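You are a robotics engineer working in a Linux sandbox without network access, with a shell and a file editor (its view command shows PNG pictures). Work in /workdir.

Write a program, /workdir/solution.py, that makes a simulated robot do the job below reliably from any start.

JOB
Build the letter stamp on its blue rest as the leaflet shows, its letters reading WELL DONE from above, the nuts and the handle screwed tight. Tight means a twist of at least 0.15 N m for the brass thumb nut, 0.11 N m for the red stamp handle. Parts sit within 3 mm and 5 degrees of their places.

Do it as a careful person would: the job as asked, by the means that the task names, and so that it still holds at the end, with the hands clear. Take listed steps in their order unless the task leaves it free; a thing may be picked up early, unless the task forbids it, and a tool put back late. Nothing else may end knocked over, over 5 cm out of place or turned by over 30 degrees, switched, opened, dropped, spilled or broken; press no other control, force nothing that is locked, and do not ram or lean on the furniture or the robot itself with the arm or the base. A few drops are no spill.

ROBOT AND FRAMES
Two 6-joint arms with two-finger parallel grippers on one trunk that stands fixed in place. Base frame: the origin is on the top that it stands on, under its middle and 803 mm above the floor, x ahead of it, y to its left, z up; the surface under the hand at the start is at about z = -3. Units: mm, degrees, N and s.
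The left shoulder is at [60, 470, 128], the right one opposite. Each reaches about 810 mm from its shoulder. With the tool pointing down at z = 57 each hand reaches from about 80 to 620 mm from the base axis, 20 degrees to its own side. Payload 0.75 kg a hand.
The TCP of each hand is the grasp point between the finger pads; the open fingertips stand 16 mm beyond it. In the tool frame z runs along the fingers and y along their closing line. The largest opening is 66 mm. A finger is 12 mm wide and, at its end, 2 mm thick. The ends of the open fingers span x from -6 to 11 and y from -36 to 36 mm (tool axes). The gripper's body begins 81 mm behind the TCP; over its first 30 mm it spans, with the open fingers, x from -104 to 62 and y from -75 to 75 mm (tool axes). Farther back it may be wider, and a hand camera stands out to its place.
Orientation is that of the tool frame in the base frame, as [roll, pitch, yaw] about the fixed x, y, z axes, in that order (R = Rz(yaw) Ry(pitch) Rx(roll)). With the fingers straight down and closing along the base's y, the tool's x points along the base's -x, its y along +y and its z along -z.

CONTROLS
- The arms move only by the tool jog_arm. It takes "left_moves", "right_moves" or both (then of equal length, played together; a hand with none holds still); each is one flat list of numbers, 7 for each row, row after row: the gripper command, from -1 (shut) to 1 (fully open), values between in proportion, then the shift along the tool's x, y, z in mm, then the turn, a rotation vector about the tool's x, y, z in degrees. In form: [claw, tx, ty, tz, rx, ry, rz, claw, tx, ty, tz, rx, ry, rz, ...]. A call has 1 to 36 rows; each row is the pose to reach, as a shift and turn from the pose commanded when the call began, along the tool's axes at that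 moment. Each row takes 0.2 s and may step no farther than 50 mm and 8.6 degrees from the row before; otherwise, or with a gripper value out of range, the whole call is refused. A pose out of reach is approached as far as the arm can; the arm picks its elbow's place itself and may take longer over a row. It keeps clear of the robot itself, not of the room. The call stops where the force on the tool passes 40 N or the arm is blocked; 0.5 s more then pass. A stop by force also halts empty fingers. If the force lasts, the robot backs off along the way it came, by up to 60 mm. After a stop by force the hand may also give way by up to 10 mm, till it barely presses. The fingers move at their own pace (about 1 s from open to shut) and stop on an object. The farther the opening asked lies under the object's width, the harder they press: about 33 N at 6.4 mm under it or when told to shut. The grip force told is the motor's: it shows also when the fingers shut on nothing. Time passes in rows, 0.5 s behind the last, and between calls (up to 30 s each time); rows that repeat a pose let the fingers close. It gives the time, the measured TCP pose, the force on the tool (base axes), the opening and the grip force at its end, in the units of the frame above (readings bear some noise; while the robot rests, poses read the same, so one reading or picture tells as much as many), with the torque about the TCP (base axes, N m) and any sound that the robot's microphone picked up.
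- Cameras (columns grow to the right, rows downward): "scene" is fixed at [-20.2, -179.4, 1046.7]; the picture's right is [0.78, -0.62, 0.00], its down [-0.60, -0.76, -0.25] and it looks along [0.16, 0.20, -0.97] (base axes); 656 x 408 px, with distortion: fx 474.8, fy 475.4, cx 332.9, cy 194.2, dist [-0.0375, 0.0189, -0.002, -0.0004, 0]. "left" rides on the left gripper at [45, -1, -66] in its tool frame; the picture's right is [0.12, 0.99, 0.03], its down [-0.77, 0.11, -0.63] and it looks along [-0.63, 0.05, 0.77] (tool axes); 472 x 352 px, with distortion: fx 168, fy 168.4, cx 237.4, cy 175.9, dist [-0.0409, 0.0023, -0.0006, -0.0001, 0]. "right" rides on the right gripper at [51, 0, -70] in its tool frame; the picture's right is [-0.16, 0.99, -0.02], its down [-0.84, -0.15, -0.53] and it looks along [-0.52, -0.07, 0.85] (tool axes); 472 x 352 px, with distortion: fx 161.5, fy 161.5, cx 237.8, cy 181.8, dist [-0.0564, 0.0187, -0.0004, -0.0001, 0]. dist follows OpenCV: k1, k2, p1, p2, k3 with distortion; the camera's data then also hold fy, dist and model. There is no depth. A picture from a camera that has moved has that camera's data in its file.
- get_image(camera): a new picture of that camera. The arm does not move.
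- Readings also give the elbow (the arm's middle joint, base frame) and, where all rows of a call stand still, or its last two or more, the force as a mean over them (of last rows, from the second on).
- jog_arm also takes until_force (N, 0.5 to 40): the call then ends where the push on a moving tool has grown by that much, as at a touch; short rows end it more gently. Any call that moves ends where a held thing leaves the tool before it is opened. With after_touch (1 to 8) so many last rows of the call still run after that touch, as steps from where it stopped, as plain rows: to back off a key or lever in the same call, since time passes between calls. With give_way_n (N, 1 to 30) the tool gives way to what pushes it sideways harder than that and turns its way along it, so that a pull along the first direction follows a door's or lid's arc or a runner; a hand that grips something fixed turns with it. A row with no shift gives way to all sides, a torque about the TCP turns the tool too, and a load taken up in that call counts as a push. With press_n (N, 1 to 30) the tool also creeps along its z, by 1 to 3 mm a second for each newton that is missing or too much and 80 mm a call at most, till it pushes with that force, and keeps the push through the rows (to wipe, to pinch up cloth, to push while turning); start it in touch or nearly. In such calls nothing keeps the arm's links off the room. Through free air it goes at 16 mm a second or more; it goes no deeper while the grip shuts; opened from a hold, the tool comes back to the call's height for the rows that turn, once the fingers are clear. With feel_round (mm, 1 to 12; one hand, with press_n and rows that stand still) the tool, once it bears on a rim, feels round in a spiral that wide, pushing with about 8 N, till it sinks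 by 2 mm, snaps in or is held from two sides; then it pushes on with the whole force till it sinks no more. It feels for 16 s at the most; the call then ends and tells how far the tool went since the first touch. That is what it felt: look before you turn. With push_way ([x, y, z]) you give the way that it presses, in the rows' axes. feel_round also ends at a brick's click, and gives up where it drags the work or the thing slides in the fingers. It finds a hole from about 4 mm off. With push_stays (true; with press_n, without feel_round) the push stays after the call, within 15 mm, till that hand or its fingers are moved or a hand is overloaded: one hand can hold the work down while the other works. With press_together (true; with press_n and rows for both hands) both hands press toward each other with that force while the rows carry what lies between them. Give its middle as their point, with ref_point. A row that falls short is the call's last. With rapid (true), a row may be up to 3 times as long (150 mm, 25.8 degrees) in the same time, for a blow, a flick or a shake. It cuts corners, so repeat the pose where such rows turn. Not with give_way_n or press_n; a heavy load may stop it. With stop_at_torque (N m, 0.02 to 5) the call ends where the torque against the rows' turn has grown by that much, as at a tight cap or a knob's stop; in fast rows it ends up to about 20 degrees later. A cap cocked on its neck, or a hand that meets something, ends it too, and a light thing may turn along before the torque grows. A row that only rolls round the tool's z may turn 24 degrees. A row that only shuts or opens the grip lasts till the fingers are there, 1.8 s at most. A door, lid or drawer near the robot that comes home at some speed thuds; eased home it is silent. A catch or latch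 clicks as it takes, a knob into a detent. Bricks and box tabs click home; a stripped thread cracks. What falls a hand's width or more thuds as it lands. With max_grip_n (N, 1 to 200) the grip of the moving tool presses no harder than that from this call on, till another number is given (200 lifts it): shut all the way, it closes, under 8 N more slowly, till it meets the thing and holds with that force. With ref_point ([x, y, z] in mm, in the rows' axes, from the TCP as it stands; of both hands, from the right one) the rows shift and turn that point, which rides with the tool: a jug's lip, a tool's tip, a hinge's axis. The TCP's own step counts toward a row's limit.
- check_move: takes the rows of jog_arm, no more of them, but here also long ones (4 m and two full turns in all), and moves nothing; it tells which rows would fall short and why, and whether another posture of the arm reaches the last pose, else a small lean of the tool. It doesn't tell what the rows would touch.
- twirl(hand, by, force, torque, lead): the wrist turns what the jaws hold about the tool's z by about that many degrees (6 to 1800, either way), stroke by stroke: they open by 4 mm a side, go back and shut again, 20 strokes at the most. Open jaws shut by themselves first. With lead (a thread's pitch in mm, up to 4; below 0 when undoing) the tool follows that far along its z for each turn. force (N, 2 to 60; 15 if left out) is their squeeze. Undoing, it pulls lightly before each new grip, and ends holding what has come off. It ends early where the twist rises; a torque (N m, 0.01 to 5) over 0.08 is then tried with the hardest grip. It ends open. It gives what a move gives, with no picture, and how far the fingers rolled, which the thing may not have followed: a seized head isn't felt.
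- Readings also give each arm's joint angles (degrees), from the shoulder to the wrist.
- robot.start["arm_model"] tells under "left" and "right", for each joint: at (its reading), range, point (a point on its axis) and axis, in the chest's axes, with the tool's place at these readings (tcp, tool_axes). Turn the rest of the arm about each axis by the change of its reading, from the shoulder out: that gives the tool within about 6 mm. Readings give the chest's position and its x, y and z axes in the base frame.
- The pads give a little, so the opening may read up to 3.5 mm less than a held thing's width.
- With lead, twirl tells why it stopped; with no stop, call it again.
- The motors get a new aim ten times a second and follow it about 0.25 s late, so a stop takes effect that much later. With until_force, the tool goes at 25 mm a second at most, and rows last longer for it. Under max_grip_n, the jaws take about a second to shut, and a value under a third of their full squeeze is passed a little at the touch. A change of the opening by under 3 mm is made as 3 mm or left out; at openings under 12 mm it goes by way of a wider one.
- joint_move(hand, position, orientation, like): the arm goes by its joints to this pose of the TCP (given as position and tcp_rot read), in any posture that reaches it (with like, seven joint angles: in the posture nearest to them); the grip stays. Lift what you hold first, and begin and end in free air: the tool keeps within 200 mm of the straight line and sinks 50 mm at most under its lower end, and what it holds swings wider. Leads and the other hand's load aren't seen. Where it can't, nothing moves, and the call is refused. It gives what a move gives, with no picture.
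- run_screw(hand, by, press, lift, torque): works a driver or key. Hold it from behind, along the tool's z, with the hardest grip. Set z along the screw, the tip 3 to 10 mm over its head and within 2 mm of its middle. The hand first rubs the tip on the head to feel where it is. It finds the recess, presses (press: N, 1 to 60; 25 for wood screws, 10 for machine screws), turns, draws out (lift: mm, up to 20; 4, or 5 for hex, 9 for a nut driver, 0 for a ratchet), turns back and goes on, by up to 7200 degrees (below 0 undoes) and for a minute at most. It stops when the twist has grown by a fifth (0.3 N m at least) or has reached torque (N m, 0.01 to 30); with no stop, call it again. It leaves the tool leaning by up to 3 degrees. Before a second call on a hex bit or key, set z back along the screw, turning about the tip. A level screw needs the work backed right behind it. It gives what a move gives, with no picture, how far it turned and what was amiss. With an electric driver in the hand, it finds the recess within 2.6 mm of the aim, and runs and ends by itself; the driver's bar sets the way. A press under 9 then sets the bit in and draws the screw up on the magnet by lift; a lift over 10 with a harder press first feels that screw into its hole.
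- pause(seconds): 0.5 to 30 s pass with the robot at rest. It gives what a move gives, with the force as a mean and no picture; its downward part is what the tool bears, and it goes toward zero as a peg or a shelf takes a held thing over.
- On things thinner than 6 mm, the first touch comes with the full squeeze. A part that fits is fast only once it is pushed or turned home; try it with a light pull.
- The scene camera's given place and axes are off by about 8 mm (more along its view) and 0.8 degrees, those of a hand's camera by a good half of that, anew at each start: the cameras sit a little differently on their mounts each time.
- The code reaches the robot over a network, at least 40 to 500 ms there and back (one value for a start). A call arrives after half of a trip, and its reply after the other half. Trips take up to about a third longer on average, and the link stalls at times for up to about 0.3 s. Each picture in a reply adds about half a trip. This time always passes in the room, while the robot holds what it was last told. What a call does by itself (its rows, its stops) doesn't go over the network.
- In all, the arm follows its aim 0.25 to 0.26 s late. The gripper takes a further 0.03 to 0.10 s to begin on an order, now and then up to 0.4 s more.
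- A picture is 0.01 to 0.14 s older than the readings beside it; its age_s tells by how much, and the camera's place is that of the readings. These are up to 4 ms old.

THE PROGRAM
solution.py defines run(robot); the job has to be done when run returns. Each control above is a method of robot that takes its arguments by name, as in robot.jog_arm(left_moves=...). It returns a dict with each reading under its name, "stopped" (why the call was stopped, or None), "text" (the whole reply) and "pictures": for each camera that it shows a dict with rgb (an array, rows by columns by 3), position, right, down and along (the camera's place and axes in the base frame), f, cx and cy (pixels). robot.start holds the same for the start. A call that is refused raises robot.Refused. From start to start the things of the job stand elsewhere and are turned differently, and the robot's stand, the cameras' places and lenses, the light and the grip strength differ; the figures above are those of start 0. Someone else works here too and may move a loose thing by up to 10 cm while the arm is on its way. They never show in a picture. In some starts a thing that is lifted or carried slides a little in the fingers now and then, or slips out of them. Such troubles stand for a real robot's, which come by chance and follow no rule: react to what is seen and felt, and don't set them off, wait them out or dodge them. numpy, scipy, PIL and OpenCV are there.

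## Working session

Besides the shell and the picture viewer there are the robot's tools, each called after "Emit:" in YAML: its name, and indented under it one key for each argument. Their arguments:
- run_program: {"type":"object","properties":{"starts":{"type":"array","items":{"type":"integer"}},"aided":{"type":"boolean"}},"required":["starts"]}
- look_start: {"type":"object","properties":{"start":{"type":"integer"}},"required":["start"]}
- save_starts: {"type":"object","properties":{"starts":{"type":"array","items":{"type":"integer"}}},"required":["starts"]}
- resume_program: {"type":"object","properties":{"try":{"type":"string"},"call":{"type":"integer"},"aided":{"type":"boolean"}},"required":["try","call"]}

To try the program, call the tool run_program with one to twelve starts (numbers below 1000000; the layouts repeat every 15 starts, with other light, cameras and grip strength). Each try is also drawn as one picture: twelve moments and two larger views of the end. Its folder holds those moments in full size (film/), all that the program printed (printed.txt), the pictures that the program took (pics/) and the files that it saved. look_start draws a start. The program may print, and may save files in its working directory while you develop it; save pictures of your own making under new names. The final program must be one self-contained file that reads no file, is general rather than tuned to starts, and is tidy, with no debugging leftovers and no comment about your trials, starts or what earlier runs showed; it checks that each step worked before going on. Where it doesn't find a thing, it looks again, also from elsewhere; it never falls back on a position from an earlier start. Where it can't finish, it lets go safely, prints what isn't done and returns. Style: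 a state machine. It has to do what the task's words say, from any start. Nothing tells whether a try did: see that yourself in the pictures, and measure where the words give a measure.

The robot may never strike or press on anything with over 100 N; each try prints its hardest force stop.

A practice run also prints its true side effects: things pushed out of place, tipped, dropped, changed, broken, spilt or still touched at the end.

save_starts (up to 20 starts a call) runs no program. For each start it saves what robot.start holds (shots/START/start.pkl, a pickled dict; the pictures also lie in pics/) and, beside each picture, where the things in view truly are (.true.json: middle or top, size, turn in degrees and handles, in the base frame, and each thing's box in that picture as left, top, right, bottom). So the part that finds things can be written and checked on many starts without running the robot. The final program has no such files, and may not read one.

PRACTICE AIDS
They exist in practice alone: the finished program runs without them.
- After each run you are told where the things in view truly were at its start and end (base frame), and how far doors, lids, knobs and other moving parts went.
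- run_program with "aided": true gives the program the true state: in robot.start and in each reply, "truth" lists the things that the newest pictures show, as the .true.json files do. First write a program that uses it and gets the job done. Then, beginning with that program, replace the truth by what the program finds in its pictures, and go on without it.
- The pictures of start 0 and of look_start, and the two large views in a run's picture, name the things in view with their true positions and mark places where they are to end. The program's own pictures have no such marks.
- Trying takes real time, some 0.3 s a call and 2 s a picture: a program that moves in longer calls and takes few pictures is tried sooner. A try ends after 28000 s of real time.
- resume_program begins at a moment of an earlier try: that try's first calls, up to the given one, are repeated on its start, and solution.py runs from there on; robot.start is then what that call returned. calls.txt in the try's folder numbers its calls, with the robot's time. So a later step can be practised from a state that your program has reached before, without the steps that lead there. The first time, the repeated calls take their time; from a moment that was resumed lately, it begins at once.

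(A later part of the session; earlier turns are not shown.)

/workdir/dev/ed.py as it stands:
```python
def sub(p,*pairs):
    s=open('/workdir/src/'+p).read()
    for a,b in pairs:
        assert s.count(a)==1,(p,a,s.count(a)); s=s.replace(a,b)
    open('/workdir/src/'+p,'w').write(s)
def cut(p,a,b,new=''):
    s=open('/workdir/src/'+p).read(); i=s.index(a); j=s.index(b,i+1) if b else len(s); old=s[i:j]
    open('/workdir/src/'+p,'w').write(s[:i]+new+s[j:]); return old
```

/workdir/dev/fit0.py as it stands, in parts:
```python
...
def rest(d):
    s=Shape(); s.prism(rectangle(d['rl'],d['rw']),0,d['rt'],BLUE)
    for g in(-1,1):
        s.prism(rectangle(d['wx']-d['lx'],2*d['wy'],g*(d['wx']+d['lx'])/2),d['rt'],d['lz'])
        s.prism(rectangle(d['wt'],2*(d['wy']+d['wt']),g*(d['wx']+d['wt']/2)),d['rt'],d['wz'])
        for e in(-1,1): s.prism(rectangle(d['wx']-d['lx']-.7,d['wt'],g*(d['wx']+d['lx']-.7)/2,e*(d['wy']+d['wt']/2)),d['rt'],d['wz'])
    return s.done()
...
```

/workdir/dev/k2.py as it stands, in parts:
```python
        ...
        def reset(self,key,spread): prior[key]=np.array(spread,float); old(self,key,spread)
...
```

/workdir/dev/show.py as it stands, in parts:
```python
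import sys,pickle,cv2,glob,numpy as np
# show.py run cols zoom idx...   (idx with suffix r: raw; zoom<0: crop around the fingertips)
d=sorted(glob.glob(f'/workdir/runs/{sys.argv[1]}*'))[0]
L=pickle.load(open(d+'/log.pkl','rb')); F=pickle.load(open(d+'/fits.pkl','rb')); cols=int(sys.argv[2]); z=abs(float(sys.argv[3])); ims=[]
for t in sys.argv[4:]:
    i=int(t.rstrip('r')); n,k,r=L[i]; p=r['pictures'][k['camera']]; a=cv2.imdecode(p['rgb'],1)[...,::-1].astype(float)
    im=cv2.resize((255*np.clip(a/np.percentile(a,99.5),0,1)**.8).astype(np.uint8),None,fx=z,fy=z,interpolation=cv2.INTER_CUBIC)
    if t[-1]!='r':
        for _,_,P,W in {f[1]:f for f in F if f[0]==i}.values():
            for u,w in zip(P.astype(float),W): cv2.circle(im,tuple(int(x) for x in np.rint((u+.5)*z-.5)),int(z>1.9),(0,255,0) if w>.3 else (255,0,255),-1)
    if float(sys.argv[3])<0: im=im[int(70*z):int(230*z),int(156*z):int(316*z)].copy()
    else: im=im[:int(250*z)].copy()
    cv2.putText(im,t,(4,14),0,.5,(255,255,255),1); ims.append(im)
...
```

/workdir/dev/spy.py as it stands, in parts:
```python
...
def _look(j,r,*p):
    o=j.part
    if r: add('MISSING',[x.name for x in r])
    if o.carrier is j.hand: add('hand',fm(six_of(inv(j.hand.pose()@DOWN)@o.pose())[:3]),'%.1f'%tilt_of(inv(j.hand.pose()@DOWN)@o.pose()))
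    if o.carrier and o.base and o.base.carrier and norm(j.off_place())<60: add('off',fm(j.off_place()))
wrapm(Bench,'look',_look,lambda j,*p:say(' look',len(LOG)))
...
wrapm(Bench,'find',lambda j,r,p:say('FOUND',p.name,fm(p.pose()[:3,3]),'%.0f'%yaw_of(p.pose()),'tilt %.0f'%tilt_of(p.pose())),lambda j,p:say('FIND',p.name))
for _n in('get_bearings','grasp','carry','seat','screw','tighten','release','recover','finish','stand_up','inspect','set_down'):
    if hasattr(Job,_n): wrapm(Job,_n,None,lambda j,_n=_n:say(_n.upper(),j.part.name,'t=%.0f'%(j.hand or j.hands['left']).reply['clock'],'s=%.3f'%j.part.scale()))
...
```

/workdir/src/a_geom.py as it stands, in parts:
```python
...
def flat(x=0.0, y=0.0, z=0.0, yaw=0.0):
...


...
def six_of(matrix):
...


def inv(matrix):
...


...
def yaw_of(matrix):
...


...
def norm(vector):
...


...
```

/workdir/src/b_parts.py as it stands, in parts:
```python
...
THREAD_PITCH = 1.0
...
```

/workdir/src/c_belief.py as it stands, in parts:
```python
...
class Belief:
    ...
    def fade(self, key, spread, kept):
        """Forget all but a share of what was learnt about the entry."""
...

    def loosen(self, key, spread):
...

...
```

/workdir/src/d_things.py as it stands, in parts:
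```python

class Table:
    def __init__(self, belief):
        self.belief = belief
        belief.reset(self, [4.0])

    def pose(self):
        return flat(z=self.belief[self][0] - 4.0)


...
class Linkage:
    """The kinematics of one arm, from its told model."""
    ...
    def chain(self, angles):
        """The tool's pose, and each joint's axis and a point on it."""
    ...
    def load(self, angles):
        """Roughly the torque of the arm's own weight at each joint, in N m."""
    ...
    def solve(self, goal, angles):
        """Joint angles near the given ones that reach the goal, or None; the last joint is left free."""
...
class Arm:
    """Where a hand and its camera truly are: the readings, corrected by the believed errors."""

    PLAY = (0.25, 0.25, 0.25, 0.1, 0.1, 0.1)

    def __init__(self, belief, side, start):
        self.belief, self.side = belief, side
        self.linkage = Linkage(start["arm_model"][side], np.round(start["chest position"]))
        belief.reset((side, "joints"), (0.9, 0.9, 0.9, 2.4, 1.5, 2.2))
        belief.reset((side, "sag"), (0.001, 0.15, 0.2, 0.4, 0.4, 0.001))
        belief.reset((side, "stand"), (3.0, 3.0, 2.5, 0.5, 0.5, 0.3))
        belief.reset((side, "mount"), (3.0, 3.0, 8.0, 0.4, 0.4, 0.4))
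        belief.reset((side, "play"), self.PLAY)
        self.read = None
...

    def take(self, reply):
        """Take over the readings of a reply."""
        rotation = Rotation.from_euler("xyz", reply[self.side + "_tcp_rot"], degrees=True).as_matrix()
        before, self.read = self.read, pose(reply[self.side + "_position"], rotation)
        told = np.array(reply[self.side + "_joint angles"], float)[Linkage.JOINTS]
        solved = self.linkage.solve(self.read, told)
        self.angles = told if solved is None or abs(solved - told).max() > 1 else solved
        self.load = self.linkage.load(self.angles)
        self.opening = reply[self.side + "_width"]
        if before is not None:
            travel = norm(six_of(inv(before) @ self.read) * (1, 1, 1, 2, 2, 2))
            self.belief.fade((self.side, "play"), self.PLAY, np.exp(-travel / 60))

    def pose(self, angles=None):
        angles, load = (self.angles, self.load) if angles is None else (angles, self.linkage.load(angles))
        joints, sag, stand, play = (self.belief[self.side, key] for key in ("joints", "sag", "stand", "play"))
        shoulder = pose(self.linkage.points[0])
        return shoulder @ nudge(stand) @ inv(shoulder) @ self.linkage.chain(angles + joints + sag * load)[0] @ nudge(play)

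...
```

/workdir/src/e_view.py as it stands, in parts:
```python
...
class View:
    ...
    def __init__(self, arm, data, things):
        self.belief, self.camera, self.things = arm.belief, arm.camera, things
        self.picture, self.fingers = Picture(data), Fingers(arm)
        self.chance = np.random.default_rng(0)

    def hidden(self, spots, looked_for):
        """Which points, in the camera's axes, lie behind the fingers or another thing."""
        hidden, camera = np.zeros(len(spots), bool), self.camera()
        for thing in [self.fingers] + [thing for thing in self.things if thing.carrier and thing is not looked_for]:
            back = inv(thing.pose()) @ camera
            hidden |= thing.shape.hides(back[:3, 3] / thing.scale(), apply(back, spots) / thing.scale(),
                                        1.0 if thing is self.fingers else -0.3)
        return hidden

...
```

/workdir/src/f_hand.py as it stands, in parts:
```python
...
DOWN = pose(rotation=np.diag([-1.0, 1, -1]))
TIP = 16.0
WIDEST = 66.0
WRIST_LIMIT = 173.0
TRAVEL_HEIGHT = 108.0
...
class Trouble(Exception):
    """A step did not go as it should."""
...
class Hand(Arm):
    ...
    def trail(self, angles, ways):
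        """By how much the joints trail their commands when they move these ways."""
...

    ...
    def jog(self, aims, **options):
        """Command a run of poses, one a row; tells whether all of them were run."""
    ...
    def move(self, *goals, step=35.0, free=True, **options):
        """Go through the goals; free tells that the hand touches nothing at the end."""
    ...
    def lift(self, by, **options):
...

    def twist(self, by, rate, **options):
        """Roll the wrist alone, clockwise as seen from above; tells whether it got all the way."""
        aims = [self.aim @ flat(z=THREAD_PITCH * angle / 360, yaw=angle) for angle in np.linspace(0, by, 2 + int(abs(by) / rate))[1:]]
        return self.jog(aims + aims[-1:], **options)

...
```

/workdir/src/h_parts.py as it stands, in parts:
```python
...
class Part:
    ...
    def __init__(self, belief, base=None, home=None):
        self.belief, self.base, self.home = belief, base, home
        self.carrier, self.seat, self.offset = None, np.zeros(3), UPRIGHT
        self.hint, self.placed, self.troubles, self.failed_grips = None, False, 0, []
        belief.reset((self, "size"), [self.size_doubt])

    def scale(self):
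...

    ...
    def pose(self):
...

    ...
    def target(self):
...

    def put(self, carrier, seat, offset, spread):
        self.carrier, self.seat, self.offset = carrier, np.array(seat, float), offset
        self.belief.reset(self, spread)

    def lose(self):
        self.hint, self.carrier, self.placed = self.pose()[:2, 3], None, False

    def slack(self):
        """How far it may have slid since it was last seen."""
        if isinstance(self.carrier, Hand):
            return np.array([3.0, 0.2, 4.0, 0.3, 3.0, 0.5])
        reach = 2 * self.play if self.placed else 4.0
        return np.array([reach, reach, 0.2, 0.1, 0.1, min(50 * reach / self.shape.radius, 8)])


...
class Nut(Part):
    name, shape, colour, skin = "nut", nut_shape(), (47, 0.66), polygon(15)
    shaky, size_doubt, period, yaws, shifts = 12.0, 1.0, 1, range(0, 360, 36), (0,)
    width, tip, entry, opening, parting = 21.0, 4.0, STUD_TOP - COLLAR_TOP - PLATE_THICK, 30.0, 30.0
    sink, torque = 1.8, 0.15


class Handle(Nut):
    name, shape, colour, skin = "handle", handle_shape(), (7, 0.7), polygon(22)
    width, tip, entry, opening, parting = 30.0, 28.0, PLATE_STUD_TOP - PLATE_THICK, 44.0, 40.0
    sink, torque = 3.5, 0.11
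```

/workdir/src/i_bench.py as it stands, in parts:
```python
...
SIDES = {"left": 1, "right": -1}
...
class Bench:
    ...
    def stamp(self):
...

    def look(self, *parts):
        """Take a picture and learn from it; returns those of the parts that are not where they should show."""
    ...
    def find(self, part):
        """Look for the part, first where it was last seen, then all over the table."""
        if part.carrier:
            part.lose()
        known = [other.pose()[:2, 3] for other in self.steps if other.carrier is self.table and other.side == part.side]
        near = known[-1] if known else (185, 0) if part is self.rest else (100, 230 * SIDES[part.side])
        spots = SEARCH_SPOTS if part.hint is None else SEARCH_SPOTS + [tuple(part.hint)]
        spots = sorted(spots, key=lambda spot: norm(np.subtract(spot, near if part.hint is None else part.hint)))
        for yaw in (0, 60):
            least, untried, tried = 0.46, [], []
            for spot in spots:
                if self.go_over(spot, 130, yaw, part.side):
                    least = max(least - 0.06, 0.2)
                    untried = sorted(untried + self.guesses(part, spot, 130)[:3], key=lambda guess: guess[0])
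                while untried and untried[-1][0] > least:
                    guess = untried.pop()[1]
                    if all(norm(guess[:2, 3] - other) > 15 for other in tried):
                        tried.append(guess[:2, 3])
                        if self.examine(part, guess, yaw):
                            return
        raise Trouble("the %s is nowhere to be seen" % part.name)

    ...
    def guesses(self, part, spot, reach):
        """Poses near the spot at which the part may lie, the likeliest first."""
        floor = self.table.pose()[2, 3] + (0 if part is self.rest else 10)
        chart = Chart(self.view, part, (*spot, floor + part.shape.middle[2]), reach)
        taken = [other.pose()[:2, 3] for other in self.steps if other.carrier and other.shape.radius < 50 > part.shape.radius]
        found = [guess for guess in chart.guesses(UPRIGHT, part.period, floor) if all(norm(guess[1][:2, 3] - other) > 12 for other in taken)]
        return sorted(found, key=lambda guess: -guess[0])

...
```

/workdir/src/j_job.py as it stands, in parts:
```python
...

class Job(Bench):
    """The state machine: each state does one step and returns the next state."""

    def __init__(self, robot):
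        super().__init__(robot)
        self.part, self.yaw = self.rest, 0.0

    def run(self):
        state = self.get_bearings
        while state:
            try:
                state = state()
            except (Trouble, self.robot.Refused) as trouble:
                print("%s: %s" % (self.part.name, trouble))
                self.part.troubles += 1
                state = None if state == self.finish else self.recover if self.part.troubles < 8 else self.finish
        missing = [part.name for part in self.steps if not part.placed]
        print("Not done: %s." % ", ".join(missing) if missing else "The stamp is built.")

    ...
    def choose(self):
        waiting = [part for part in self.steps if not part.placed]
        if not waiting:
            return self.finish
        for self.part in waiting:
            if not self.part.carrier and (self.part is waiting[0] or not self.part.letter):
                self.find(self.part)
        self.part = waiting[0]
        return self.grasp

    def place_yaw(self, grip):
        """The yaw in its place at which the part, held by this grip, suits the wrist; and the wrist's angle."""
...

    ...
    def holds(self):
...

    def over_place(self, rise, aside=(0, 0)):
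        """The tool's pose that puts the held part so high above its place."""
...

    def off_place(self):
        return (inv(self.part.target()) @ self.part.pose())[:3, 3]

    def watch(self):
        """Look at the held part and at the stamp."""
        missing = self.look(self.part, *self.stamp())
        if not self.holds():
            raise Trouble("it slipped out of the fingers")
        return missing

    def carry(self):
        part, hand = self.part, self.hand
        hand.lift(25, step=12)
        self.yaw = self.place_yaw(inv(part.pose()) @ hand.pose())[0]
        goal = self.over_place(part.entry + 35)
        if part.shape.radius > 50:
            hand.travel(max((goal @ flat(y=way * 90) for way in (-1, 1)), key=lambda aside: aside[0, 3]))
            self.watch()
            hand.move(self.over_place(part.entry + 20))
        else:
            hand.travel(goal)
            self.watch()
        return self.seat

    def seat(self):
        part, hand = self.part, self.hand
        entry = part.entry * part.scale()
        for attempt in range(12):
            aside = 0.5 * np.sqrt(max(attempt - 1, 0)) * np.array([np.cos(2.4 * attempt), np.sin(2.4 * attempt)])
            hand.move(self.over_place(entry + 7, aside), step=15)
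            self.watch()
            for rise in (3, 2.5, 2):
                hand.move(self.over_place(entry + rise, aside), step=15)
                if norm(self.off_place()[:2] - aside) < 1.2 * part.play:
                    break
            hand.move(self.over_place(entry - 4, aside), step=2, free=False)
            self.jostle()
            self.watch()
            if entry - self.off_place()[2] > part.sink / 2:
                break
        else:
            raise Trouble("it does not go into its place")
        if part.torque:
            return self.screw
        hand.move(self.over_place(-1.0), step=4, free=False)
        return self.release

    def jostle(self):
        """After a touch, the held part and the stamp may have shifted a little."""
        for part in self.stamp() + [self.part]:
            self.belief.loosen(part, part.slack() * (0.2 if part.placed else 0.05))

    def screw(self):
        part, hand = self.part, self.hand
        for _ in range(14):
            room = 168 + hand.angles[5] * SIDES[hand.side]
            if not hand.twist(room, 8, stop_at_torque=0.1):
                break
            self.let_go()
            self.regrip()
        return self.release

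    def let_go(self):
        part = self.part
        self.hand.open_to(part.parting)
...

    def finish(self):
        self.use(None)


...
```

```bash
cd /workdir && cat > /tmp/e.py <<'E'
exec(open('/workdir/dev/ed.py').read())
cut('d_things.py','    def take(self, reply):','    def pose(self, angles=None):','''    def take(self, reply):
        """Take over the readings of a reply."""
        rotation = Rotation.from_euler("xyz", reply[self.side + "_tcp_rot"], degrees=True).as_matrix()
        self.opening = reply[self.side + "_width"]
        self.read_at(pose(reply[self.side + "_position"], rotation),
                     np.array(reply[self.side + "_joint angles"], float)[Linkage.JOINTS])

    def read_at(self, tool, angles):
        """Take over a reading of the tool's pose, which is finer than that of the angles."""
        if self.read is not None:
            travel = norm(six_of(inv(self.read) @ tool) * (1, 1, 1, 2, 2, 2))
            self.belief.fade((self.side, "play"), self.PLAY, np.exp(-travel / 60))
        solved = self.linkage.solve(tool, angles)
        self.read, self.angles = tool, angles if solved is None or abs(solved - angles).max() > 1 else solved
        self.load = self.linkage.load(self.angles)

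''')
sub('d_things.py',('class Table:\n','class Table:\n    known = True\n\n'),('''    PLAY = (0.25, 0.25, 0.25, 0.1, 0.1, 0.1)
''','''    PLAY = (0.25, 0.25, 0.25, 0.1, 0.1, 0.1)
    known = True
'''))
sub('e_view.py',('''        self.chance = np.random.default_rng(0)
''','''        self.chance = np.random.default_rng(0)
        arm.read_at(self.picture.told @ inv(arm.mount), arm.angles)
'''),('if thing.carrier and thing','if thing.known and thing'))
cut('f_hand.py','    def twist(self',None,'''    def ease(self):
        """The command that leaves the arm where it is, pressing on nothing."""
        self.ways = np.zeros(6)
        return self.linkage.chain(self.angles + self.trail(self.angles, self.ways))[0]

    def twist(self, by, rate, press=0.0, **options):
        """Roll the wrist alone, clockwise as seen from above, with the command so many mm too deep.

        Tells whether it got all the way, rather than meeting the torque that it is to stop at.
        """
        start = self.ease()
        start = start @ flat(z=press, yaw=yaw_of(inv(start) @ self.aim))
        aims = [start @ flat(yaw=angle) for angle in np.linspace(0, by, 2 + int(abs(by) / rate))]
        if self.jog(aims + aims[-1:] * 2, **options):
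            return True
        if "torque" not in str(self.reply["stopped"]):
            raise Trouble(self.reply["stopped"] or "the wrist does not turn so far")
        return False

    def torque(self):
        return self.reply[self.side + "_moment"][2]

    def open_to(self, width, **options):
        rows = 2 + int(abs(width - self.opening) / 12)
        self.claw = float(np.clip(2 * width / WIDEST - 1, -1, 1))
        self.jog([self.ease()] * rows, **options)
''')
sub('h_parts.py',('''        self.hint, self.placed, self.troubles, self.failed_grips = None, False, 0, []
        belief.reset((self, "size"), [self.size_doubt])
''','''        self.hint, self.tight, self.troubles, self.failed_grips = None, False, 0, []
        belief.reset((self, "size"), [self.size_doubt])

    @property
    def known(self):
        return self.carrier is not None and self.carrier.known

    @property
    def placed(self):
        return self.carrier is not None and self.carrier is self.base

    @property
    def done(self):
        return self.placed and (self.tight or not self.torque)
'''),('self.hint, self.carrier, self.placed = self.pose()[:2, 3], None, False','self.hint, self.carrier, self.tight = self.pose()[:2, 3], None, False'),
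('''    def put(self''','''    def off_place(self):
        return (inv(self.target()) @ self.pose())[:3, 3]

    def put(self'''),
('''    def lose(self):''','''    def put_in_place(self, rise=0.0):
        """It sits in its place, or so far up its thread."""
        spread = (0.2, 0.2, 1.0, 0.2, 0.2, 12) if self.torque else (self.play, self.play, 0.3, 0.2, 0.2, 1.5)
        self.put(self.base, self.home, flat(z=rise), spread)

    def lose(self):'''),
('''        reach = 2 * self.play if''','''        if self.placed and self.torque:
            return np.array([0.5, 0.5, 2.0, 0.1, 0.1, 12])
        reach = 2 * self.play if'''),
('sink, torque = 1.8, 0.15','sink, torque = 1.0, 0.15'),('30.0, 28.0, PLATE_STUD','30.0, 25.0, PLATE_STUD'))
s=open('/workdir/src/i_bench.py').read().replace('if other.carrier and','if other.known and').replace('        if part.carrier:\n','        if part.known:\n'); open('/workdir/src/i_bench.py','w').write(s)
cut('j_job.py','    def off_place(self):','    def watch(self):')
cut('j_job.py','    def watch(self):','    def carry(self):','''    def watch(self):
        """Look at the held part and at the stamp."""
        missing = self.look(self.part, *self.stamp())
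        if not self.holds():
            raise Trouble("it slipped out of the fingers")
        if set(self.stamp()) <= set(missing):
            self.rest.lose()
            raise Trouble("the rest is no longer where it stood")

''')
cut('j_job.py','    def seat(self):','    def finish(self):','''    def seat(self):
        """Lower the part onto its place, in a widening spiral of tries, until it sinks in."""
        part, hand = self.part, self.hand
        entry = part.entry * part.scale()
        for attempt in range(12):
            aside = 0.5 * np.sqrt(max(attempt - 1, 0)) * np.array([np.cos(2.4 * attempt), np.sin(2.4 * attempt)])
            hand.move(self.over_place(entry + 7, aside), step=15)
            self.watch()
            for rise in (3, 2.5, 2):
                hand.move(self.over_place(entry + rise, aside), step=15)
                if norm(part.off_place()[:2] - aside) < 1.2 * part.play:
                    break
            hand.move(self.over_place(entry - 4, aside), step=2, free=False)
            if self.height_after_touch() < entry - part.sink / 2 and (not part.torque or self.thread_takes()):
                return self.screw if part.torque else self.push_home
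        raise Trouble("it does not go into its place")

    def jostle(self):
        """After a touch, the held part and the stamp may have shifted a little."""
        for part in self.stamp() + [self.part]:
            self.belief.loosen(part, part.slack() * (0.2 if part.placed else 0.05))

    def height_after_touch(self):
        self.jostle()
        self.watch()
        return self.part.off_place()[2]

    def run_down(self, press=0.0):
        """Turn the held part as far as the wrist goes; tells whether it ran freely."""
        hand = self.hand
        return hand.twist(WRIST_LIMIT - 5 + hand.angles[5] * SIDES[hand.side], 8, press, stop_at_torque=SNUG)

    def thread_takes(self):
        """Give the part a first turn: let go of it if that draws it down, else turn it back."""
        part, hand = self.part, self.hand
        wrist = hand.angles[5]
        self.run_down(press=8.0)
        height = self.height_after_touch()
        if height > part.entry * part.scale() - part.sink / 2 - 0.6 * THREAD_PITCH:
            hand.twist(-abs(hand.angles[5] - wrist), 8)
            return False
        hand.open_to(part.parting)
        part.put_in_place(height)
        return True

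    def push_home(self):
        for depth in (1, 3, 6):
            self.hand.move(self.over_place(-depth), step=4, free=False)
            if self.height_after_touch() < 1.3:
                return self.release
        raise Trouble("it sticks on its way down")

    def regrip(self, force, shift=0.0):
        """Take a fresh grip on the part on its thread, with the wrist wound back."""
        part, hand = self.part, self.hand

        def goal():
            rise = part.off_place()[2]
            return part.target() @ flat(z=rise + part.tip * part.scale() + TIP - 2, yaw=yaw) @ DOWN @ flat(x=-shift)

        hand.open_to(part.parting)
        self.jostle()
        yaw, wrist = self.place_yaw(flat(z=part.tip + TIP) @ DOWN)
        if norm(hand.pose()[:3, 3] - goal()[:3, 3]) > 12:
            hand.travel(flat(z=18) @ goal())
        else:
            hand.twist((hand.angles[5] - wrist) * SIDES[hand.side], 23)
        part.put_in_place(part.off_place()[2])
        if part in self.look(*self.stamp(), part):
            part.lose()
            raise Trouble("it is not on its thread")
        for _ in range(3):
            if norm(hand.pose()[:3, 3] - goal()[:3, 3]) > 1.3:
                hand.move(goal(), step=5, free=False)
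        hand.open_to(0, max_grip_n=force)
        if not self.holds():
            raise Trouble("the fingers did not close on it")

    def screw(self):
        for _ in range(14):
            self.regrip(12)
            if not self.run_down() and self.part.off_place()[2] < 3:
                return self.tighten
        raise Trouble("it turns without coming to a stop")

    def tighten(self):
        """Twist on in small steps with the hardest grip, until the torque is well above what is asked."""
        part, hand = self.part, self.hand
        best = 0.0
        for margin in (0.06, 0.05, 0.03, 0.015):
            self.regrip(200, shift=2.5)
            if part.off_place()[2] > 2:
                raise Trouble("it stopped short of its seat")
            torques = [0.0]
            while len(torques) < 12 and best < part.torque + 0.06 and torques[-1] > max(torques) - 0.07:
                hand.twist(2, 3)
                torques.append(hand.torque() - WRIST_FRICTION)
                best = max(best, np.mean(torques[-2:]))
            if best > part.torque + margin:
                part.tight = True
                return self.release
            if best < SNUG / 2:
                break
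        raise Trouble("it took only %.2f N m" % best)

    def release(self):
        part, hand = self.part, self.hand
        hand.open_to(part.parting)
        self.jostle()
        part.put_in_place()
        hand.lift(45, step=20)
        if part in self.look(*dict.fromkeys(self.stamp() + [part])):
            part.lose()
            raise Trouble("it did not stay in its place")
        return self.choose

    def recover(self):
        part, hand = self.part, self.hand
        if part.carrier is hand and self.holds():
            if not self.rest.known:
                self.find(self.rest)
            return self.carry
        if part.carrier is hand:
            part.lose()
        hand.open_to(max(part.parting, hand.opening), max_grip_n=200)
        hand.travel(flat(z=max(TRAVEL_HEIGHT - hand.pose()[2, 3], 0)) @ hand.pose())
        return self.choose if self.rest.known else self.get_bearings

''')
sub('j_job.py',('missing = [part.name for part in self.steps if not part.placed]','missing = [part.name for part in self.steps if not part.done]'),
('for part in self.steps if not part.placed]\n        if not waiting','for part in self.steps if not part.done]\n        if not waiting'),
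('if not self.part.carrier and','if not self.part.known and'),('if other.carrier and other','if other.known and other'),
('''        self.part = waiting[0]
        return self.grasp''','''        self.part = waiting[0]
        return self.screw if self.part.placed else self.grasp'''),
('\nclass Job(Bench):','\nSNUG = 0.1\nWRIST_FRICTION = 0.04\n\n\nclass Job(Bench):'))
s=open('/workdir/dev/spy.py').read().replace('j.off_place()','o.off_place()').replace('o.carrier and o.base and o.base.carrier','o.known and o.base and o.base.known').replace("'release','recover'","'push_home','release','recover'"); open('/workdir/dev/spy.py','w').write(s)
E
python /tmp/e.py; python dev/build.py spy; grep -n "#" runs/017_start3/say.txt | cut -c1-200 | head; sed -n '/claw 3[0-9][0-9] 0 2[0-9.]* [23][0-9]/,+16p' runs/017_start3/say.txt | cut -c1-150 | head -20
```

```text
1514 lines
153:   # 140 {'stopped': 'stopped in row 7 (right hand): the held thing left the tool; the commanded pose is now the measured one', 'stopped in row 7 (right hand)': 'the held thing left the tool; the 
306:   # 315 {'stopped': 'stopped in row 16 (right hand): the torque grew by the amount asked; the commanded pose is now the measured on', 'stopped in row 16 (right hand)': 'the torque grew by the amo
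338:   # 346 {'stopped': 'stopped in row 1 (right hand): the held thing left the tool; the commanded pose is now the measured one', 'stopped in row 1 (right hand)': 'the held thing left the tool; the 
440:   # 454 {'stopped': 'stopped in row 13 (right hand): the torque grew by the amount asked; the commanded pose is now the measured on', 'stopped in row 13 (right hand)': 'the torque grew by the amo
468:   # 481 {'stopped': 'stopped in row 3 (right hand): the held thing left the tool; the commanded pose is now the measured one', 'stopped in row 3 (right hand)': 'the held thing left the tool; the 
  claw 321 0 21.6 31.8
  twist 322 2 True j7 -153.0 M 0.01 lag 1.0 w 21.4 F (-0 -2 0) (0.2 1.5 23.1)
  twist 323 2 True j7 -151.4 M 0.14 lag 1.4 w 21.4 F (0 -2 1) (0.3 1.4 23.1)
  twist 324 2 True j7 -149.5 M 0.16 lag 1.5 w 21.4 F (-1 -3 -1) (0.4 1.4 23.1)
  twist 325 2 True j7 -147.9 M 0.19 lag 1.9 w 21.4 F (-0 -3 0) (0.5 1.4 23.1)
  twist 326 2 True j7 -145.8 M 0.21 lag 1.8 w 21.4 F (0 -3 0) (0.5 1.4 23.1)
 look 327 off (0.0 -0.9 1.2) r(169 -11 9)/-92/0 f(169 -10 33)/87/0 n(166 -69 50)/40/0 n(172 49 53)/-163/0
  twist 328 2 True j7 -143.9 M 0.19 lag 1.9 w 21.4 F (-2 -3 -0) (0.6 1.4 23.1)
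  twist 329 2 True j7 -142.1 M 0.22 lag 2.1 w 21.4 F (2 -3 1) (0.7 1.4 23.1)
  twist 330 2 True j7 -139.9 M 0.26 lag 1.9 w 21.4 F (-0 -3 0) (0.7 1.4 23.1)
  twist 331 2 True j7 -138.3 M 0.24 lag 2.3 w 21.4 F (-0 -4 0) (0.8 1.4 23.1)
  twist 332 2 True j7 -136.3 M 0.26 lag 2.3 w 21.4 F (0 -3 0) (0.8 1.3 23.1)
 look 333 off (0.0 -0.9 1.2) r(169 -11 9)/-92/0 f(169 -10 33)/87/0 n(166 -69 50)/35/0 n(172 49 53)/-163/0
  twist 334 2 True j7 -134.1 M 0.24 lag 2.0 w 21.4 F (1 -3 0) (0.9 1.3 23.1)
  twist 335 2 True j7 -132.3 M 0.27 lag 2.2 w 21.4 F (0 -3 0) (1.1 1.3 23.1)
  twist 336 2 True j7 -130.0 M 0.22 lag 1.8 w 21.4 F (0 -2 0) (1.4 1.3 23.1)
  twist 337 2 True j7 -127.8 M 0.13 lag 1.7 w 21.4 F (1 -2 0) (1.8 1.3 23.1)
```

Emit:
run_program:
  starts: [1,14]
  aided: true

```text
start 1: the program ran to its end; ended at 752 s after 395 calls; force stops 0; side effects: word letter is still touched; picture: runs/018_start1/film.png
truly, at the start (base frame, mm): blue stamp rest middle [217.0, -26.0, 7.0], turned -96.0 degrees; white letter frame middle [77.0, -248.0, 33.0], turned 101.0 degrees; red letter block middle [88.0, 172.0, 18.0], turned 8.0 degrees; yellow letter block middle [85.0, 210.0, 18.0], turned 95.0 degrees; green letter block middle [37.0, 206.0, 18.0], turned 95.0 degrees; green letter block middle [82.0, 249.0, 18.0], turned -173.0 degrees; blue letter block middle [78.0, 288.0, 18.0], turned 95.0 degrees; orange letter block middle [30.0, 283.0, 18.0], turned 95.0 degrees; purple letter block middle [92.0, 133.0, 18.0], turned 179.0 degrees; yellow letter block middle [43.0, 129.0, 18.0], turned 178.0 degrees; brown back plate middle [156.0, -233.0, 22.0], turned 101.0 degrees; brass thumb nut middle [5.0, -203.0, 10.0], turned 5.0 degrees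; brass thumb nut middle [27.0, -317.0, 10.0], turned 67.0 degrees; red stamp handle middle [21.0, -272.0, 25.0], turned 81.0 degrees; red ink pad lid middle [446.0, 346.0, 9.0], turned to -0.0 degrees (shut 0.0, open 178.0); desk lamp middle [456.0, 589.0, 224.0], turned -86.0 degrees
truly, at the end (base frame, mm): blue stamp rest middle [217.0, -26.0, 7.0], turned -96.0 degrees; white letter frame middle [217.0, -25.0, 31.0], turned 84.0 degrees; red letter block middle [236.0, 3.0, 21.0], turned -96.0 degrees; yellow letter block middle [234.0, -17.0, 21.0], turned -96.0 degrees; green letter block middle [230.0, -58.0, 21.0], turned -96.0 degrees; green letter block middle [232.0, -38.0, 21.0], turned -96.0 degrees; blue letter block middle [204.0, 6.0, 21.0], turned -96.0 degrees; orange letter block middle [274.0, 313.0, 115.0], turned 180.0 degrees; purple letter block middle [92.0, 135.0, 18.0], turned 179.0 degrees; yellow letter block middle [43.0, 130.0, 18.0], turned 179.0 degrees; brown back plate middle [156.0, -233.0, 22.0], turned 101.0 degrees; brass thumb nut middle [5.0, -203.0, 10.0], turned 5.0 degrees; brass thumb nut middle [27.0, -317.0, 10.0], turned 67.0 degrees; red stamp handle middle [21.0, -272.0, 25.0], turned 81.0 degrees; blank white sheet middle [283.0, 326.0, -3.0], its own corners [[197.0, 421.0, -1.0], [222.0, 213.0, 0.0], [369.0, 231.0, -3.0], [344.0, 439.0, -3.0]], 100% lying open; stamped sheet middle [347.0, -344.0, -3.0], its own corners [[244.0, -243.0, -1.0], [250.0, -456.0, -3.0], [454.0, -448.0, 0.0], [443.0, -233.0, -3.0]], 100% lying open
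truly, parts that move: red ink pad lid turns from 0 (shut) to 178 (open) degrees: -0 at the start, -0 to -0 on the way, -0 at the end
54 frame: stopped in row 9 (right hand): the held thing left the tool; the commanded pose is now the measured one
72 frame: the rest is no longer where it stood
116 frame: the rest is nowhere to be seen
289 letter O: it sticks on its way down
303 letter O: it sticks on its way down
318 letter O: it sticks on its way down
334 letter O: it sticks on its way down
350 letter O: it sticks on its way down
364 letter O: it sticks on its way down
380 letter O: it sticks on its way down
394 letter O: it sticks on its way down
395 Not done: letter O, letter N, letter E, plate, nut, nut, handle.
calls 396 pics 158 (733 118) real 888 cpu 38

start 14: the program ran to its end; ended at 443 s after 260 calls; force stops 0; side effects: word letter is still touched; picture: runs/018_start14/film.png
truly, at the start (base frame, mm): blue stamp rest middle [102.0, -15.0, 6.0], turned -90.0 degrees; white letter frame middle [77.0, -281.0, 31.0], turned 71.0 degrees; red letter block middle [122.0, 167.0, 16.0], turned -4.0 degrees; yellow letter block middle [72.0, 133.0, 16.0], turned -1.0 degrees; green letter block middle [84.0, 283.0, 16.0], turned -3.0 degrees; green letter block middle [131.0, 280.0, 16.0], turned -1.0 degrees; blue letter block middle [120.0, 129.0, 16.0], turned -95.0 degrees; orange letter block middle [78.0, 208.0, 16.0], turned 88.0 degrees; purple letter block middle [125.0, 204.0, 16.0], turned 86.0 degrees; yellow letter block middle [129.0, 242.0, 16.0], turned -2.0 degrees; brown back plate middle [166.0, -296.0, 20.0], turned 84.0 degrees; brass thumb nut middle [5.0, -301.0, 9.0], turned 129.0 degrees; red stamp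 handle middle [25.0, -248.0, 23.0], turned -78.0 degrees; letter stamp leaflet middle [476.0, -9.0, 120.0], turned -83.0 degrees; blank white sheet middle [290.0, 305.0, -5.0], its own corners [[209.0, 405.0, -2.0], [224.0, 195.0, -1.0], [371.0, 206.0, -5.0], [356.0, 415.0, -5.0]], 100% lying open; pink letter block middle [75.0, 170.0, 16.0], turned -94.0 degrees
truly, at the end (base frame, mm): blue stamp rest middle [102.0, -15.0, 6.0], turned -90.0 degrees; white letter frame middle [102.0, -16.0, 29.0], turned 90.0 degrees; red letter block middle [118.0, 14.0, 19.0], turned -90.0 degrees; yellow letter block middle [72.0, 132.0, 16.0], turned -1.0 degrees; green letter block middle [84.0, 283.0, 16.0], turned -3.0 degrees; green letter block middle [131.0, 280.0, 16.0], turned -1.0 degrees; blue letter block middle [120.0, 129.0, 16.0], turned -95.0 degrees; orange letter block middle [78.0, 208.0, 16.0], turned 88.0 degrees; purple letter block middle [125.0, 204.0, 16.0], turned 86.0 degrees; yellow letter block middle [280.0, 312.0, 115.0], turned 0.0 degrees; brown back plate middle [166.0, -296.0, 20.0], turned 84.0 degrees; brass thumb nut middle [5.0, -301.0, 9.0], turned 129.0 degrees; red stamp handle middle [25.0, -248.0, 24.0], turned -78.0 degrees; blank white sheet middle [290.0, 305.0, -5.0], its own corners [[209.0, 405.0, -2.0], [224.0, 195.0, -1.0], [371.0, 206.0, -5.0], [356.0, 415.0, -5.0]], 100% lying open; stamped sheet middle [320.0, -368.0, -5.0], its own corners [[222.0, -262.0, -2.0], [218.0, -474.0, -5.0], [422.0, -476.0, -1.0], [422.0, -261.0, -5.0]], 100% lying open; red ink pad lid middle [459.0, 350.0, 8.0], turned to -0.0 degrees (shut 0.0, open 178.0)
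truly, parts that move: red ink pad lid turns from 0 (shut) to 178 (open) degrees: -0 at the start, -0 to -0 on the way, -0 at the end
91 letter W: it sticks on its way down
106 letter W: it sticks on its way down
145 letter E: it sticks on its way down
159 letter E: it sticks on its way down
174 letter E: it sticks on its way down
201 letter E: it sticks on its way down
217 letter E: it sticks on its way down
231 letter E: it sticks on its way down
245 letter E: it sticks on its way down
259 letter E: it sticks on its way down
260 Not done: letter E, letter L, letter L, letter D, letter O, letter N, letter E, plate, nut, nut, handle.
calls 261 pics 107 (435 78) real 531 cpu 20
```

```bash
cd /workdir; sed -n '/GRASP frame/,/GRASP letter W/p' runs/018_start1/say.txt | cut -c1-210 | head -42; grep -A3 PUSH_HOME runs/018_start1/say.txt | grep -v '^--' | cut -c1-170 | head -24
```

```text
GRASP frame t=100 s=0.999
  go 47 r (78 -238 56) err (0.9 1.4 -0.1) 0.3 F (0 1 3) j7 -15
 look 48 fr:318/0.87/1.5
  go 49 r (77 -239 45) err (-0.1 0.4 -0.3) 0.1 F (0 -0 1) j7 -15
  go 50 r (77 -239 30) err (-0.2 0.3 -0.9) 0.2 F (0 -0 1) j7 -15
 look 51 fr:302/0.75/1.5
  claw 52 0 55.4 26.6
CARRY frame t=115 s=0.999
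  go 53 r (76 -238 54) err (-0.9 1.4 0.0) 0.3 F (-0 1 -3) j7 -15
   # 54 {'stopped': 'stopped in row 9 (right hand): the held thing left the tool; the commanded pose is now the measured one', 'stopped in row 9 (right hand)': 'the held thing left the tool; the commanded pose 
!! frame: stopped in row 9 (right hand): the held thing left the tool; the commanded pose is now the measured one
RECOVER frame t=120 s=0.999
  claw 55 66 65.4 0.1
  go 56 r (80 -233 110) err (0.6 2.6 1.8) 0.5 F (0 1 -3) j7 -16
FIND frame
  go 57 r (95 -253 132) err (-0.9 -2.4 2.2) 0.5 F (0 3 0) j7 80
 look 58 | guess 0.64@79,-252 0.35@87,-298 0.32@85,-336
  go 59 r (94 -250 115) err (0.1 0.7 0.3) 0.6 F (0 -0 1) j7 71
 look 60 | guess 0.64@79,-250 fr:334/0.88/1.2
FOUND frame (77.5 -252.2 13.1) -81 tilt 0
GRASP frame t=133 s=0.999
  go 61 r (76 -236 56) err (0.7 1.4 0.6) 0.3 F (0 -0 2) j7 -12
 look 62 fr:320/0.85/1.4
  go 63 r (74 -236 46) err (-0.8 0.9 0.8) 0.1 F (1 0 2) j7 -12
  go 64 r (76 -237 31) err (1.2 0.1 0.5) 0.1 F (-0 0 1) j7 -13
 look 65 fr:302/0.74/2.2
  claw 66 0 55.4 26.8
CARRY frame t=147 s=0.999
  go 67 r (75 -236 57) err (-1.2 0.2 0.2) 0.4 F (1 0 -3) j7 -13
  go 68 r (310 -24 71) err (3.3 -1.4 -0.6) 0.4 F (-0 0 2) j7 -24
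 look 69 fr:290/0.78/2.2 re:200/0.60/3.6 re:199/0.59/1.9 hand (-15.6 0.1 -17.7) 0.1
  go 70 r (220 -13 55) err (0.4 0.2 -0.2) 0.1 F (2 6 -2) j7 -14
SEAT frame t=159 s=0.999
  go 71 r (221 -13 43) err (0.9 -0.2 0.7) 0.2 F (-0 -0 1) j7 -14
 look 72 fr:291/0.79/0.8 re:94/0.38/2.1 re:84/0.44/1.2 MISSING ['rest'] hand (-15.6 0.1 -17.7) 0.2 off (-0.1 0.8 13.9)
!! frame: the rest is no longer where it stood
RECOVER frame t=161 s=0.999
FIND rest
  go 73 r (310 -37 131) err (-0.8 -0.4 1.2) 0.3 F (-3 -4 -2) j7 -25
 look 74 hand (-15.6 0.1 -17.7) 0.2 | guess 0.16@200,-70 0.14@220,-16 0.12@202,11
  go 75 r (277 -8 130) err (0.2 0.4 -0.1) 0.2 F (-2 -4 -2) j7 -20
 look 76 hand (-15.6 0.1 -17.7) 0.2 | guess 0.23@215,-70 0.21@219,-28 0.17@217,-108
PUSH_HOME frame t=279 s=0.999
  go 135 r (220 -14 29) err (0.4 -0.7 0.8) 0.1 F (-1 -2 2) j7 -14
 look 136 fr:291/0.79/0.2 re:172/0.70/1.9 hand (-15.6 0.1 -17.7) 0.2 off (0.3 0.6 0.1)
RELEASE frame t=281 s=0.999
PUSH_HOME letter W t=326 s=1.000
  go 159 l (240 -3 41) err (-0.2 -0.5 1.8) 0.4 F (1 -0 5) j7 -29
 look 160 W:72/0.77/1.0 re:209/0.83/1.6 fr:214/0.80/1.5 hand (-2.5 -0.0 -32.4) 0.1 off (0.4 0.2 0.8)
RELEASE letter W t=329 s=0.999
PUSH_HOME letter E t=379 s=1.000
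  go 184 l (239 -19 41) err (0.2 0.1 1.7) 0.1 F (-0 -1 4) j7 152
 look 185 E:68/0.80/1.2 re:101/0.76/2.2 fr:190/0.87/1.0 hand (-1.6 -0.1 -33.1) 0.1 off (-0.3 -0.1 0.7)
RELEASE letter E t=381 s=0.999
PUSH_HOME letter L t=429 s=1.000
  go 209 l (235 -43 41) err (-0.2 0.0 1.7) 0.2 F (0 -1 5) j7 -27
 look 210 L:48/0.77/1.2 re:113/0.83/2.2 fr:158/0.81/0.9 hand (-3.2 0.0 -32.2) 0.1 off (-0.3 -0.0 0.5)
RELEASE letter L t=432 s=1.000
PUSH_HOME letter L t=485 s=1.000
  go 236 l (234 -58 41) err (-0.3 0.1 1.6) 0.1 F (1 -4 9) j7 154
 look 237 L:55/0.86/1.3 re:207/0.79/0.7 fr:157/0.74/1.7 hand (-1.9 -0.1 -32.5) 0.1 off (-0.1 -0.0 0.5)
RELEASE letter L t=487 s=1.000
PUSH_HOME letter D t=536 s=1.000
  go 261 l (206 6 41) err (0.2 -0.4 2.1) 0.1 F (0 2 4) j7 154
 look 262 D:67/0.86/1.6 re:75/0.83/2.1 fr:94/0.92/1.3 hand (-2.9 -0.1 -32.3) 0.1 off (0.2 -0.0 1.2)
RELEASE letter D t=539 s=1.000
```

```bash
cd /workdir && sed -n '/FIND letter O/,/RECOVER letter O/p' runs/018_start1/say.txt | cut -c1-190 | head -36; echo; sed -n '/GRASP letter W/,/RECOVER letter W/p' runs/018_start14/say.txt | cut -c1-190 | head -30; OMP_NUM_THREADS=1 python dev/show.py 018_start1 2 1.2 69 72 76 288
```

```text
FIND letter O
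  go 266 l (115 230 130) err (-0.2 0.1 0.3) 0.1 F (-0 -3 0) j7 74
 look 267 | guess 0.69@33,281 0.17@46,173 0.16@35,262
  go 268 l (49 282 95) err (0.8 0.8 -0.1) 0.2 F (0 -2 1) j7 91
 look 269 | guess 0.66@31,281 0.26@18,290 0.16@20,269 O:88/0.89/1.2
FOUND letter O (31.6 281.5 5.0) 95 tilt 0
GRASP letter O t=553 s=1.000
  go 270 l (31 279 61) err (-0.8 -0.3 -0.6) 0.1 F (0 -1 2) j7 11
 look 271 O:95/0.73/2.0
  go 272 l (31 278 38) err (-0.3 -0.6 -0.5) 0.3 F (-0 -1 2) j7 12
 look 273 O:89/0.72/2.4
  claw 274 0 16.3 26.8
CARRY letter O t=565 s=1.000
  go 275 l (32 279 61) err (0.6 1.1 -1.0) 0.1 F (0 -0 -3) j7 12
  go 277 l (203 -15 87) err (-0.9 -1.4 -0.6) 0.4 F (-0 1 2) j7 155
 look 278 O:76/0.81/2.6 re:134/0.81/3.6 re:134/0.79/2.5 fr:145/0.88/4.8 fr:164/0.82/1.4 hand (-3.4 -0.0 -31.9) 0.1 off (1.2 -0.7 47.5)
SEAT letter O t=578 s=1.000
  go 279 l (205 -13 61) err (0.9 0.1 0.6) 0.1 F (-0 -1 1) j7 155
 look 280 O:77/0.80/1.4 re:120/0.81/2.6 fr:129/0.84/1.7 hand (-3.4 -0.0 -31.9) 0.0 off (-0.1 0.5 21.8)
  go 281 l (204 -13 57) err (-0.0 0.1 0.5) 0.1 F (0 -2 1) j7 155
  go 282 l (204 -14 50) err (0.3 -0.4 0.3) 0.0 F (0 0 1) j7 155
 look 283 O:68/0.87/1.7 re:113/0.87/2.1 fr:118/0.85/1.8 hand (-3.5 -0.0 -31.8) 0.1 off (0.2 -0.0 10.5)
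PUSH_HOME letter O t=585 s=1.000
  go 284 l (204 -14 41) err (0.3 -0.5 2.7) 0.2 F (-0 -1 8) j7 155
 look 285 O:59/0.87/1.6 re:110/0.83/1.1 fr:110/0.88/0.8 hand (-3.5 -0.0 -31.9) 0.2 off (0.6 0.0 1.6)
  go 286 l (204 -14 41) err (0.4 -0.6 4.5) 0.4 F (-0 1 13) j7 155
 look 287 O:60/0.88/1.6 re:108/0.83/0.5 fr:111/0.87/1.0 hand (-3.5 -0.0 -31.9) 0.3 off (0.7 0.1 1.5)
  go 288 l (204 -14 41) err (0.3 -0.6 7.5) 0.6 F (-0 3 14) j7 155
 look 289 O:59/0.89/1.4 re:108/0.81/1.2 fr:111/0.87/0.7 hand (-3.6 -0.0 -31.9) 0.4 off (0.8 0.1 1.6)
!! letter O: it sticks on its way down
RECOVER letter O t=592 s=1.000

GRASP letter W t=154 s=0.981
  go 73 l (123 165 63) err (0.2 0.2 0.9) 0.2 F (-0 0 2) j7 70
 look 74 W:103/0.74/2.5
  go 75 l (121 166 35) err (0.4 0.3 0.2) 0.1 F (-0 -0 2) j7 70
 look 76 W:104/0.68/1.3
  claw 77 0 16.1 21.1
CARRY letter W t=164 s=0.981
  go 78 l (120 166 60) err (-0.9 0.3 -0.3) 0.6 F (0 -0 -3) j7 69
  go 79 l (115 9 87) err (-0.6 0.3 0.8) 0.4 F (1 -1 1) j7 -12
 look 80 W:87/0.76/1.5 re:274/0.78/1.7 fr:249/0.89/2.7 hand (-2.5 0.0 -32.3) 0.0 off (0.2 -0.3 50.4)
SEAT letter W t=173 s=0.981
  go 81 l (116 10 57) err (0.2 0.5 -1.3) 0.3 F (-0 -2 2) j7 -11
 look 82 W:88/0.75/2.0 re:227/0.74/1.9 fr:231/0.86/2.8 hand (-2.5 0.1 -32.2) 0.1 off (-0.4 0.5 19.7)
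  go 83 l (116 10 54) err (0.3 0.4 0.6) 0.1 F (1 -1 1) j7 -11
  go 84 l (116 9 47) err (0.3 0.2 0.5) 0.2 F (-0 -1 1) j7 -12
 look 85 W:79/0.82/0.8 re:230/0.76/1.5 fr:225/0.82/1.6 hand (-2.5 0.1 -32.2) 0.1 off (-0.2 0.0 10.3)
PUSH_HOME letter W t=180 s=0.981
  go 86 l (116 9 39) err (-0.2 -0.0 3.0) 0.2 F (0 1 10) j7 -11
 look 87 W:71/0.77/1.0 re:212/0.75/2.3 fr:213/0.80/1.4 hand (-2.5 0.0 -32.3) 0.1 off (-0.2 0.0 1.9)
  go 88 l (116 9 39) err (0.0 -0.2 4.7) 0.2 F (-0 2 12) j7 -11
 look 89 W:71/0.79/1.1 re:212/0.76/1.5 fr:213/0.80/1.2 hand (-2.4 0.0 -32.4) 0.2 off (-0.1 0.0 1.7)
  go 90 l (116 9 39) err (0.2 -0.2 7.4) 0.3 F (-0 5 17) j7 -11
 look 91 W:70/0.79/0.7 re:209/0.76/1.0 fr:216/0.80/1.3 hand (-2.4 0.0 -32.4) 0.2 off (0.1 0.0 1.5)
!! letter W: it sticks on its way down
RECOVER letter W t=187 s=0.981Traceback (most recent call last):
  File "/workdir/dev/show.py", line 6, in <module>
    i=int(t.rstrip('r')); n,k,r=L[i]; p=r['pictures'][k['camera']]; a=cv2.imdecode(p['rgb'],1)[...,::-1].astype(float)
                                        ~^^^^^^^^^^^^
KeyError: 'pictures'
```

View /workdir/v/a.png

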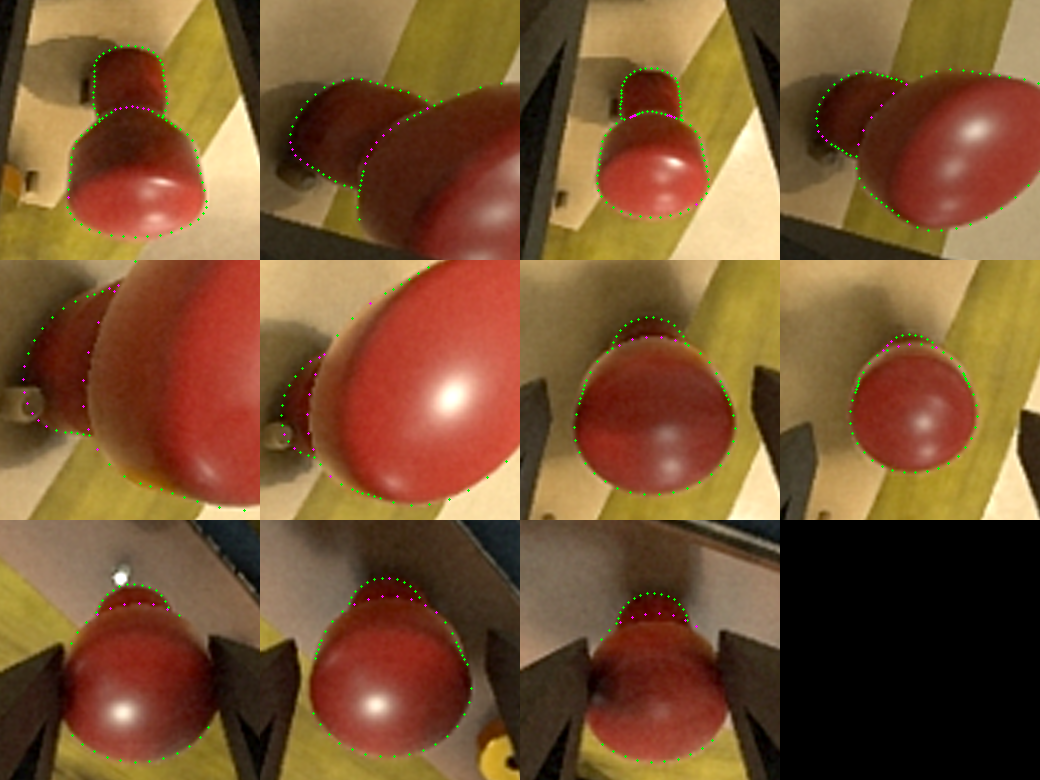

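```bash
cd /workdir && rm v/a.png; OMP_NUM_THREADS=1 python dev/show.py 018_start1 2 1.2 69 72 76 289
```

```text
(no output)
```

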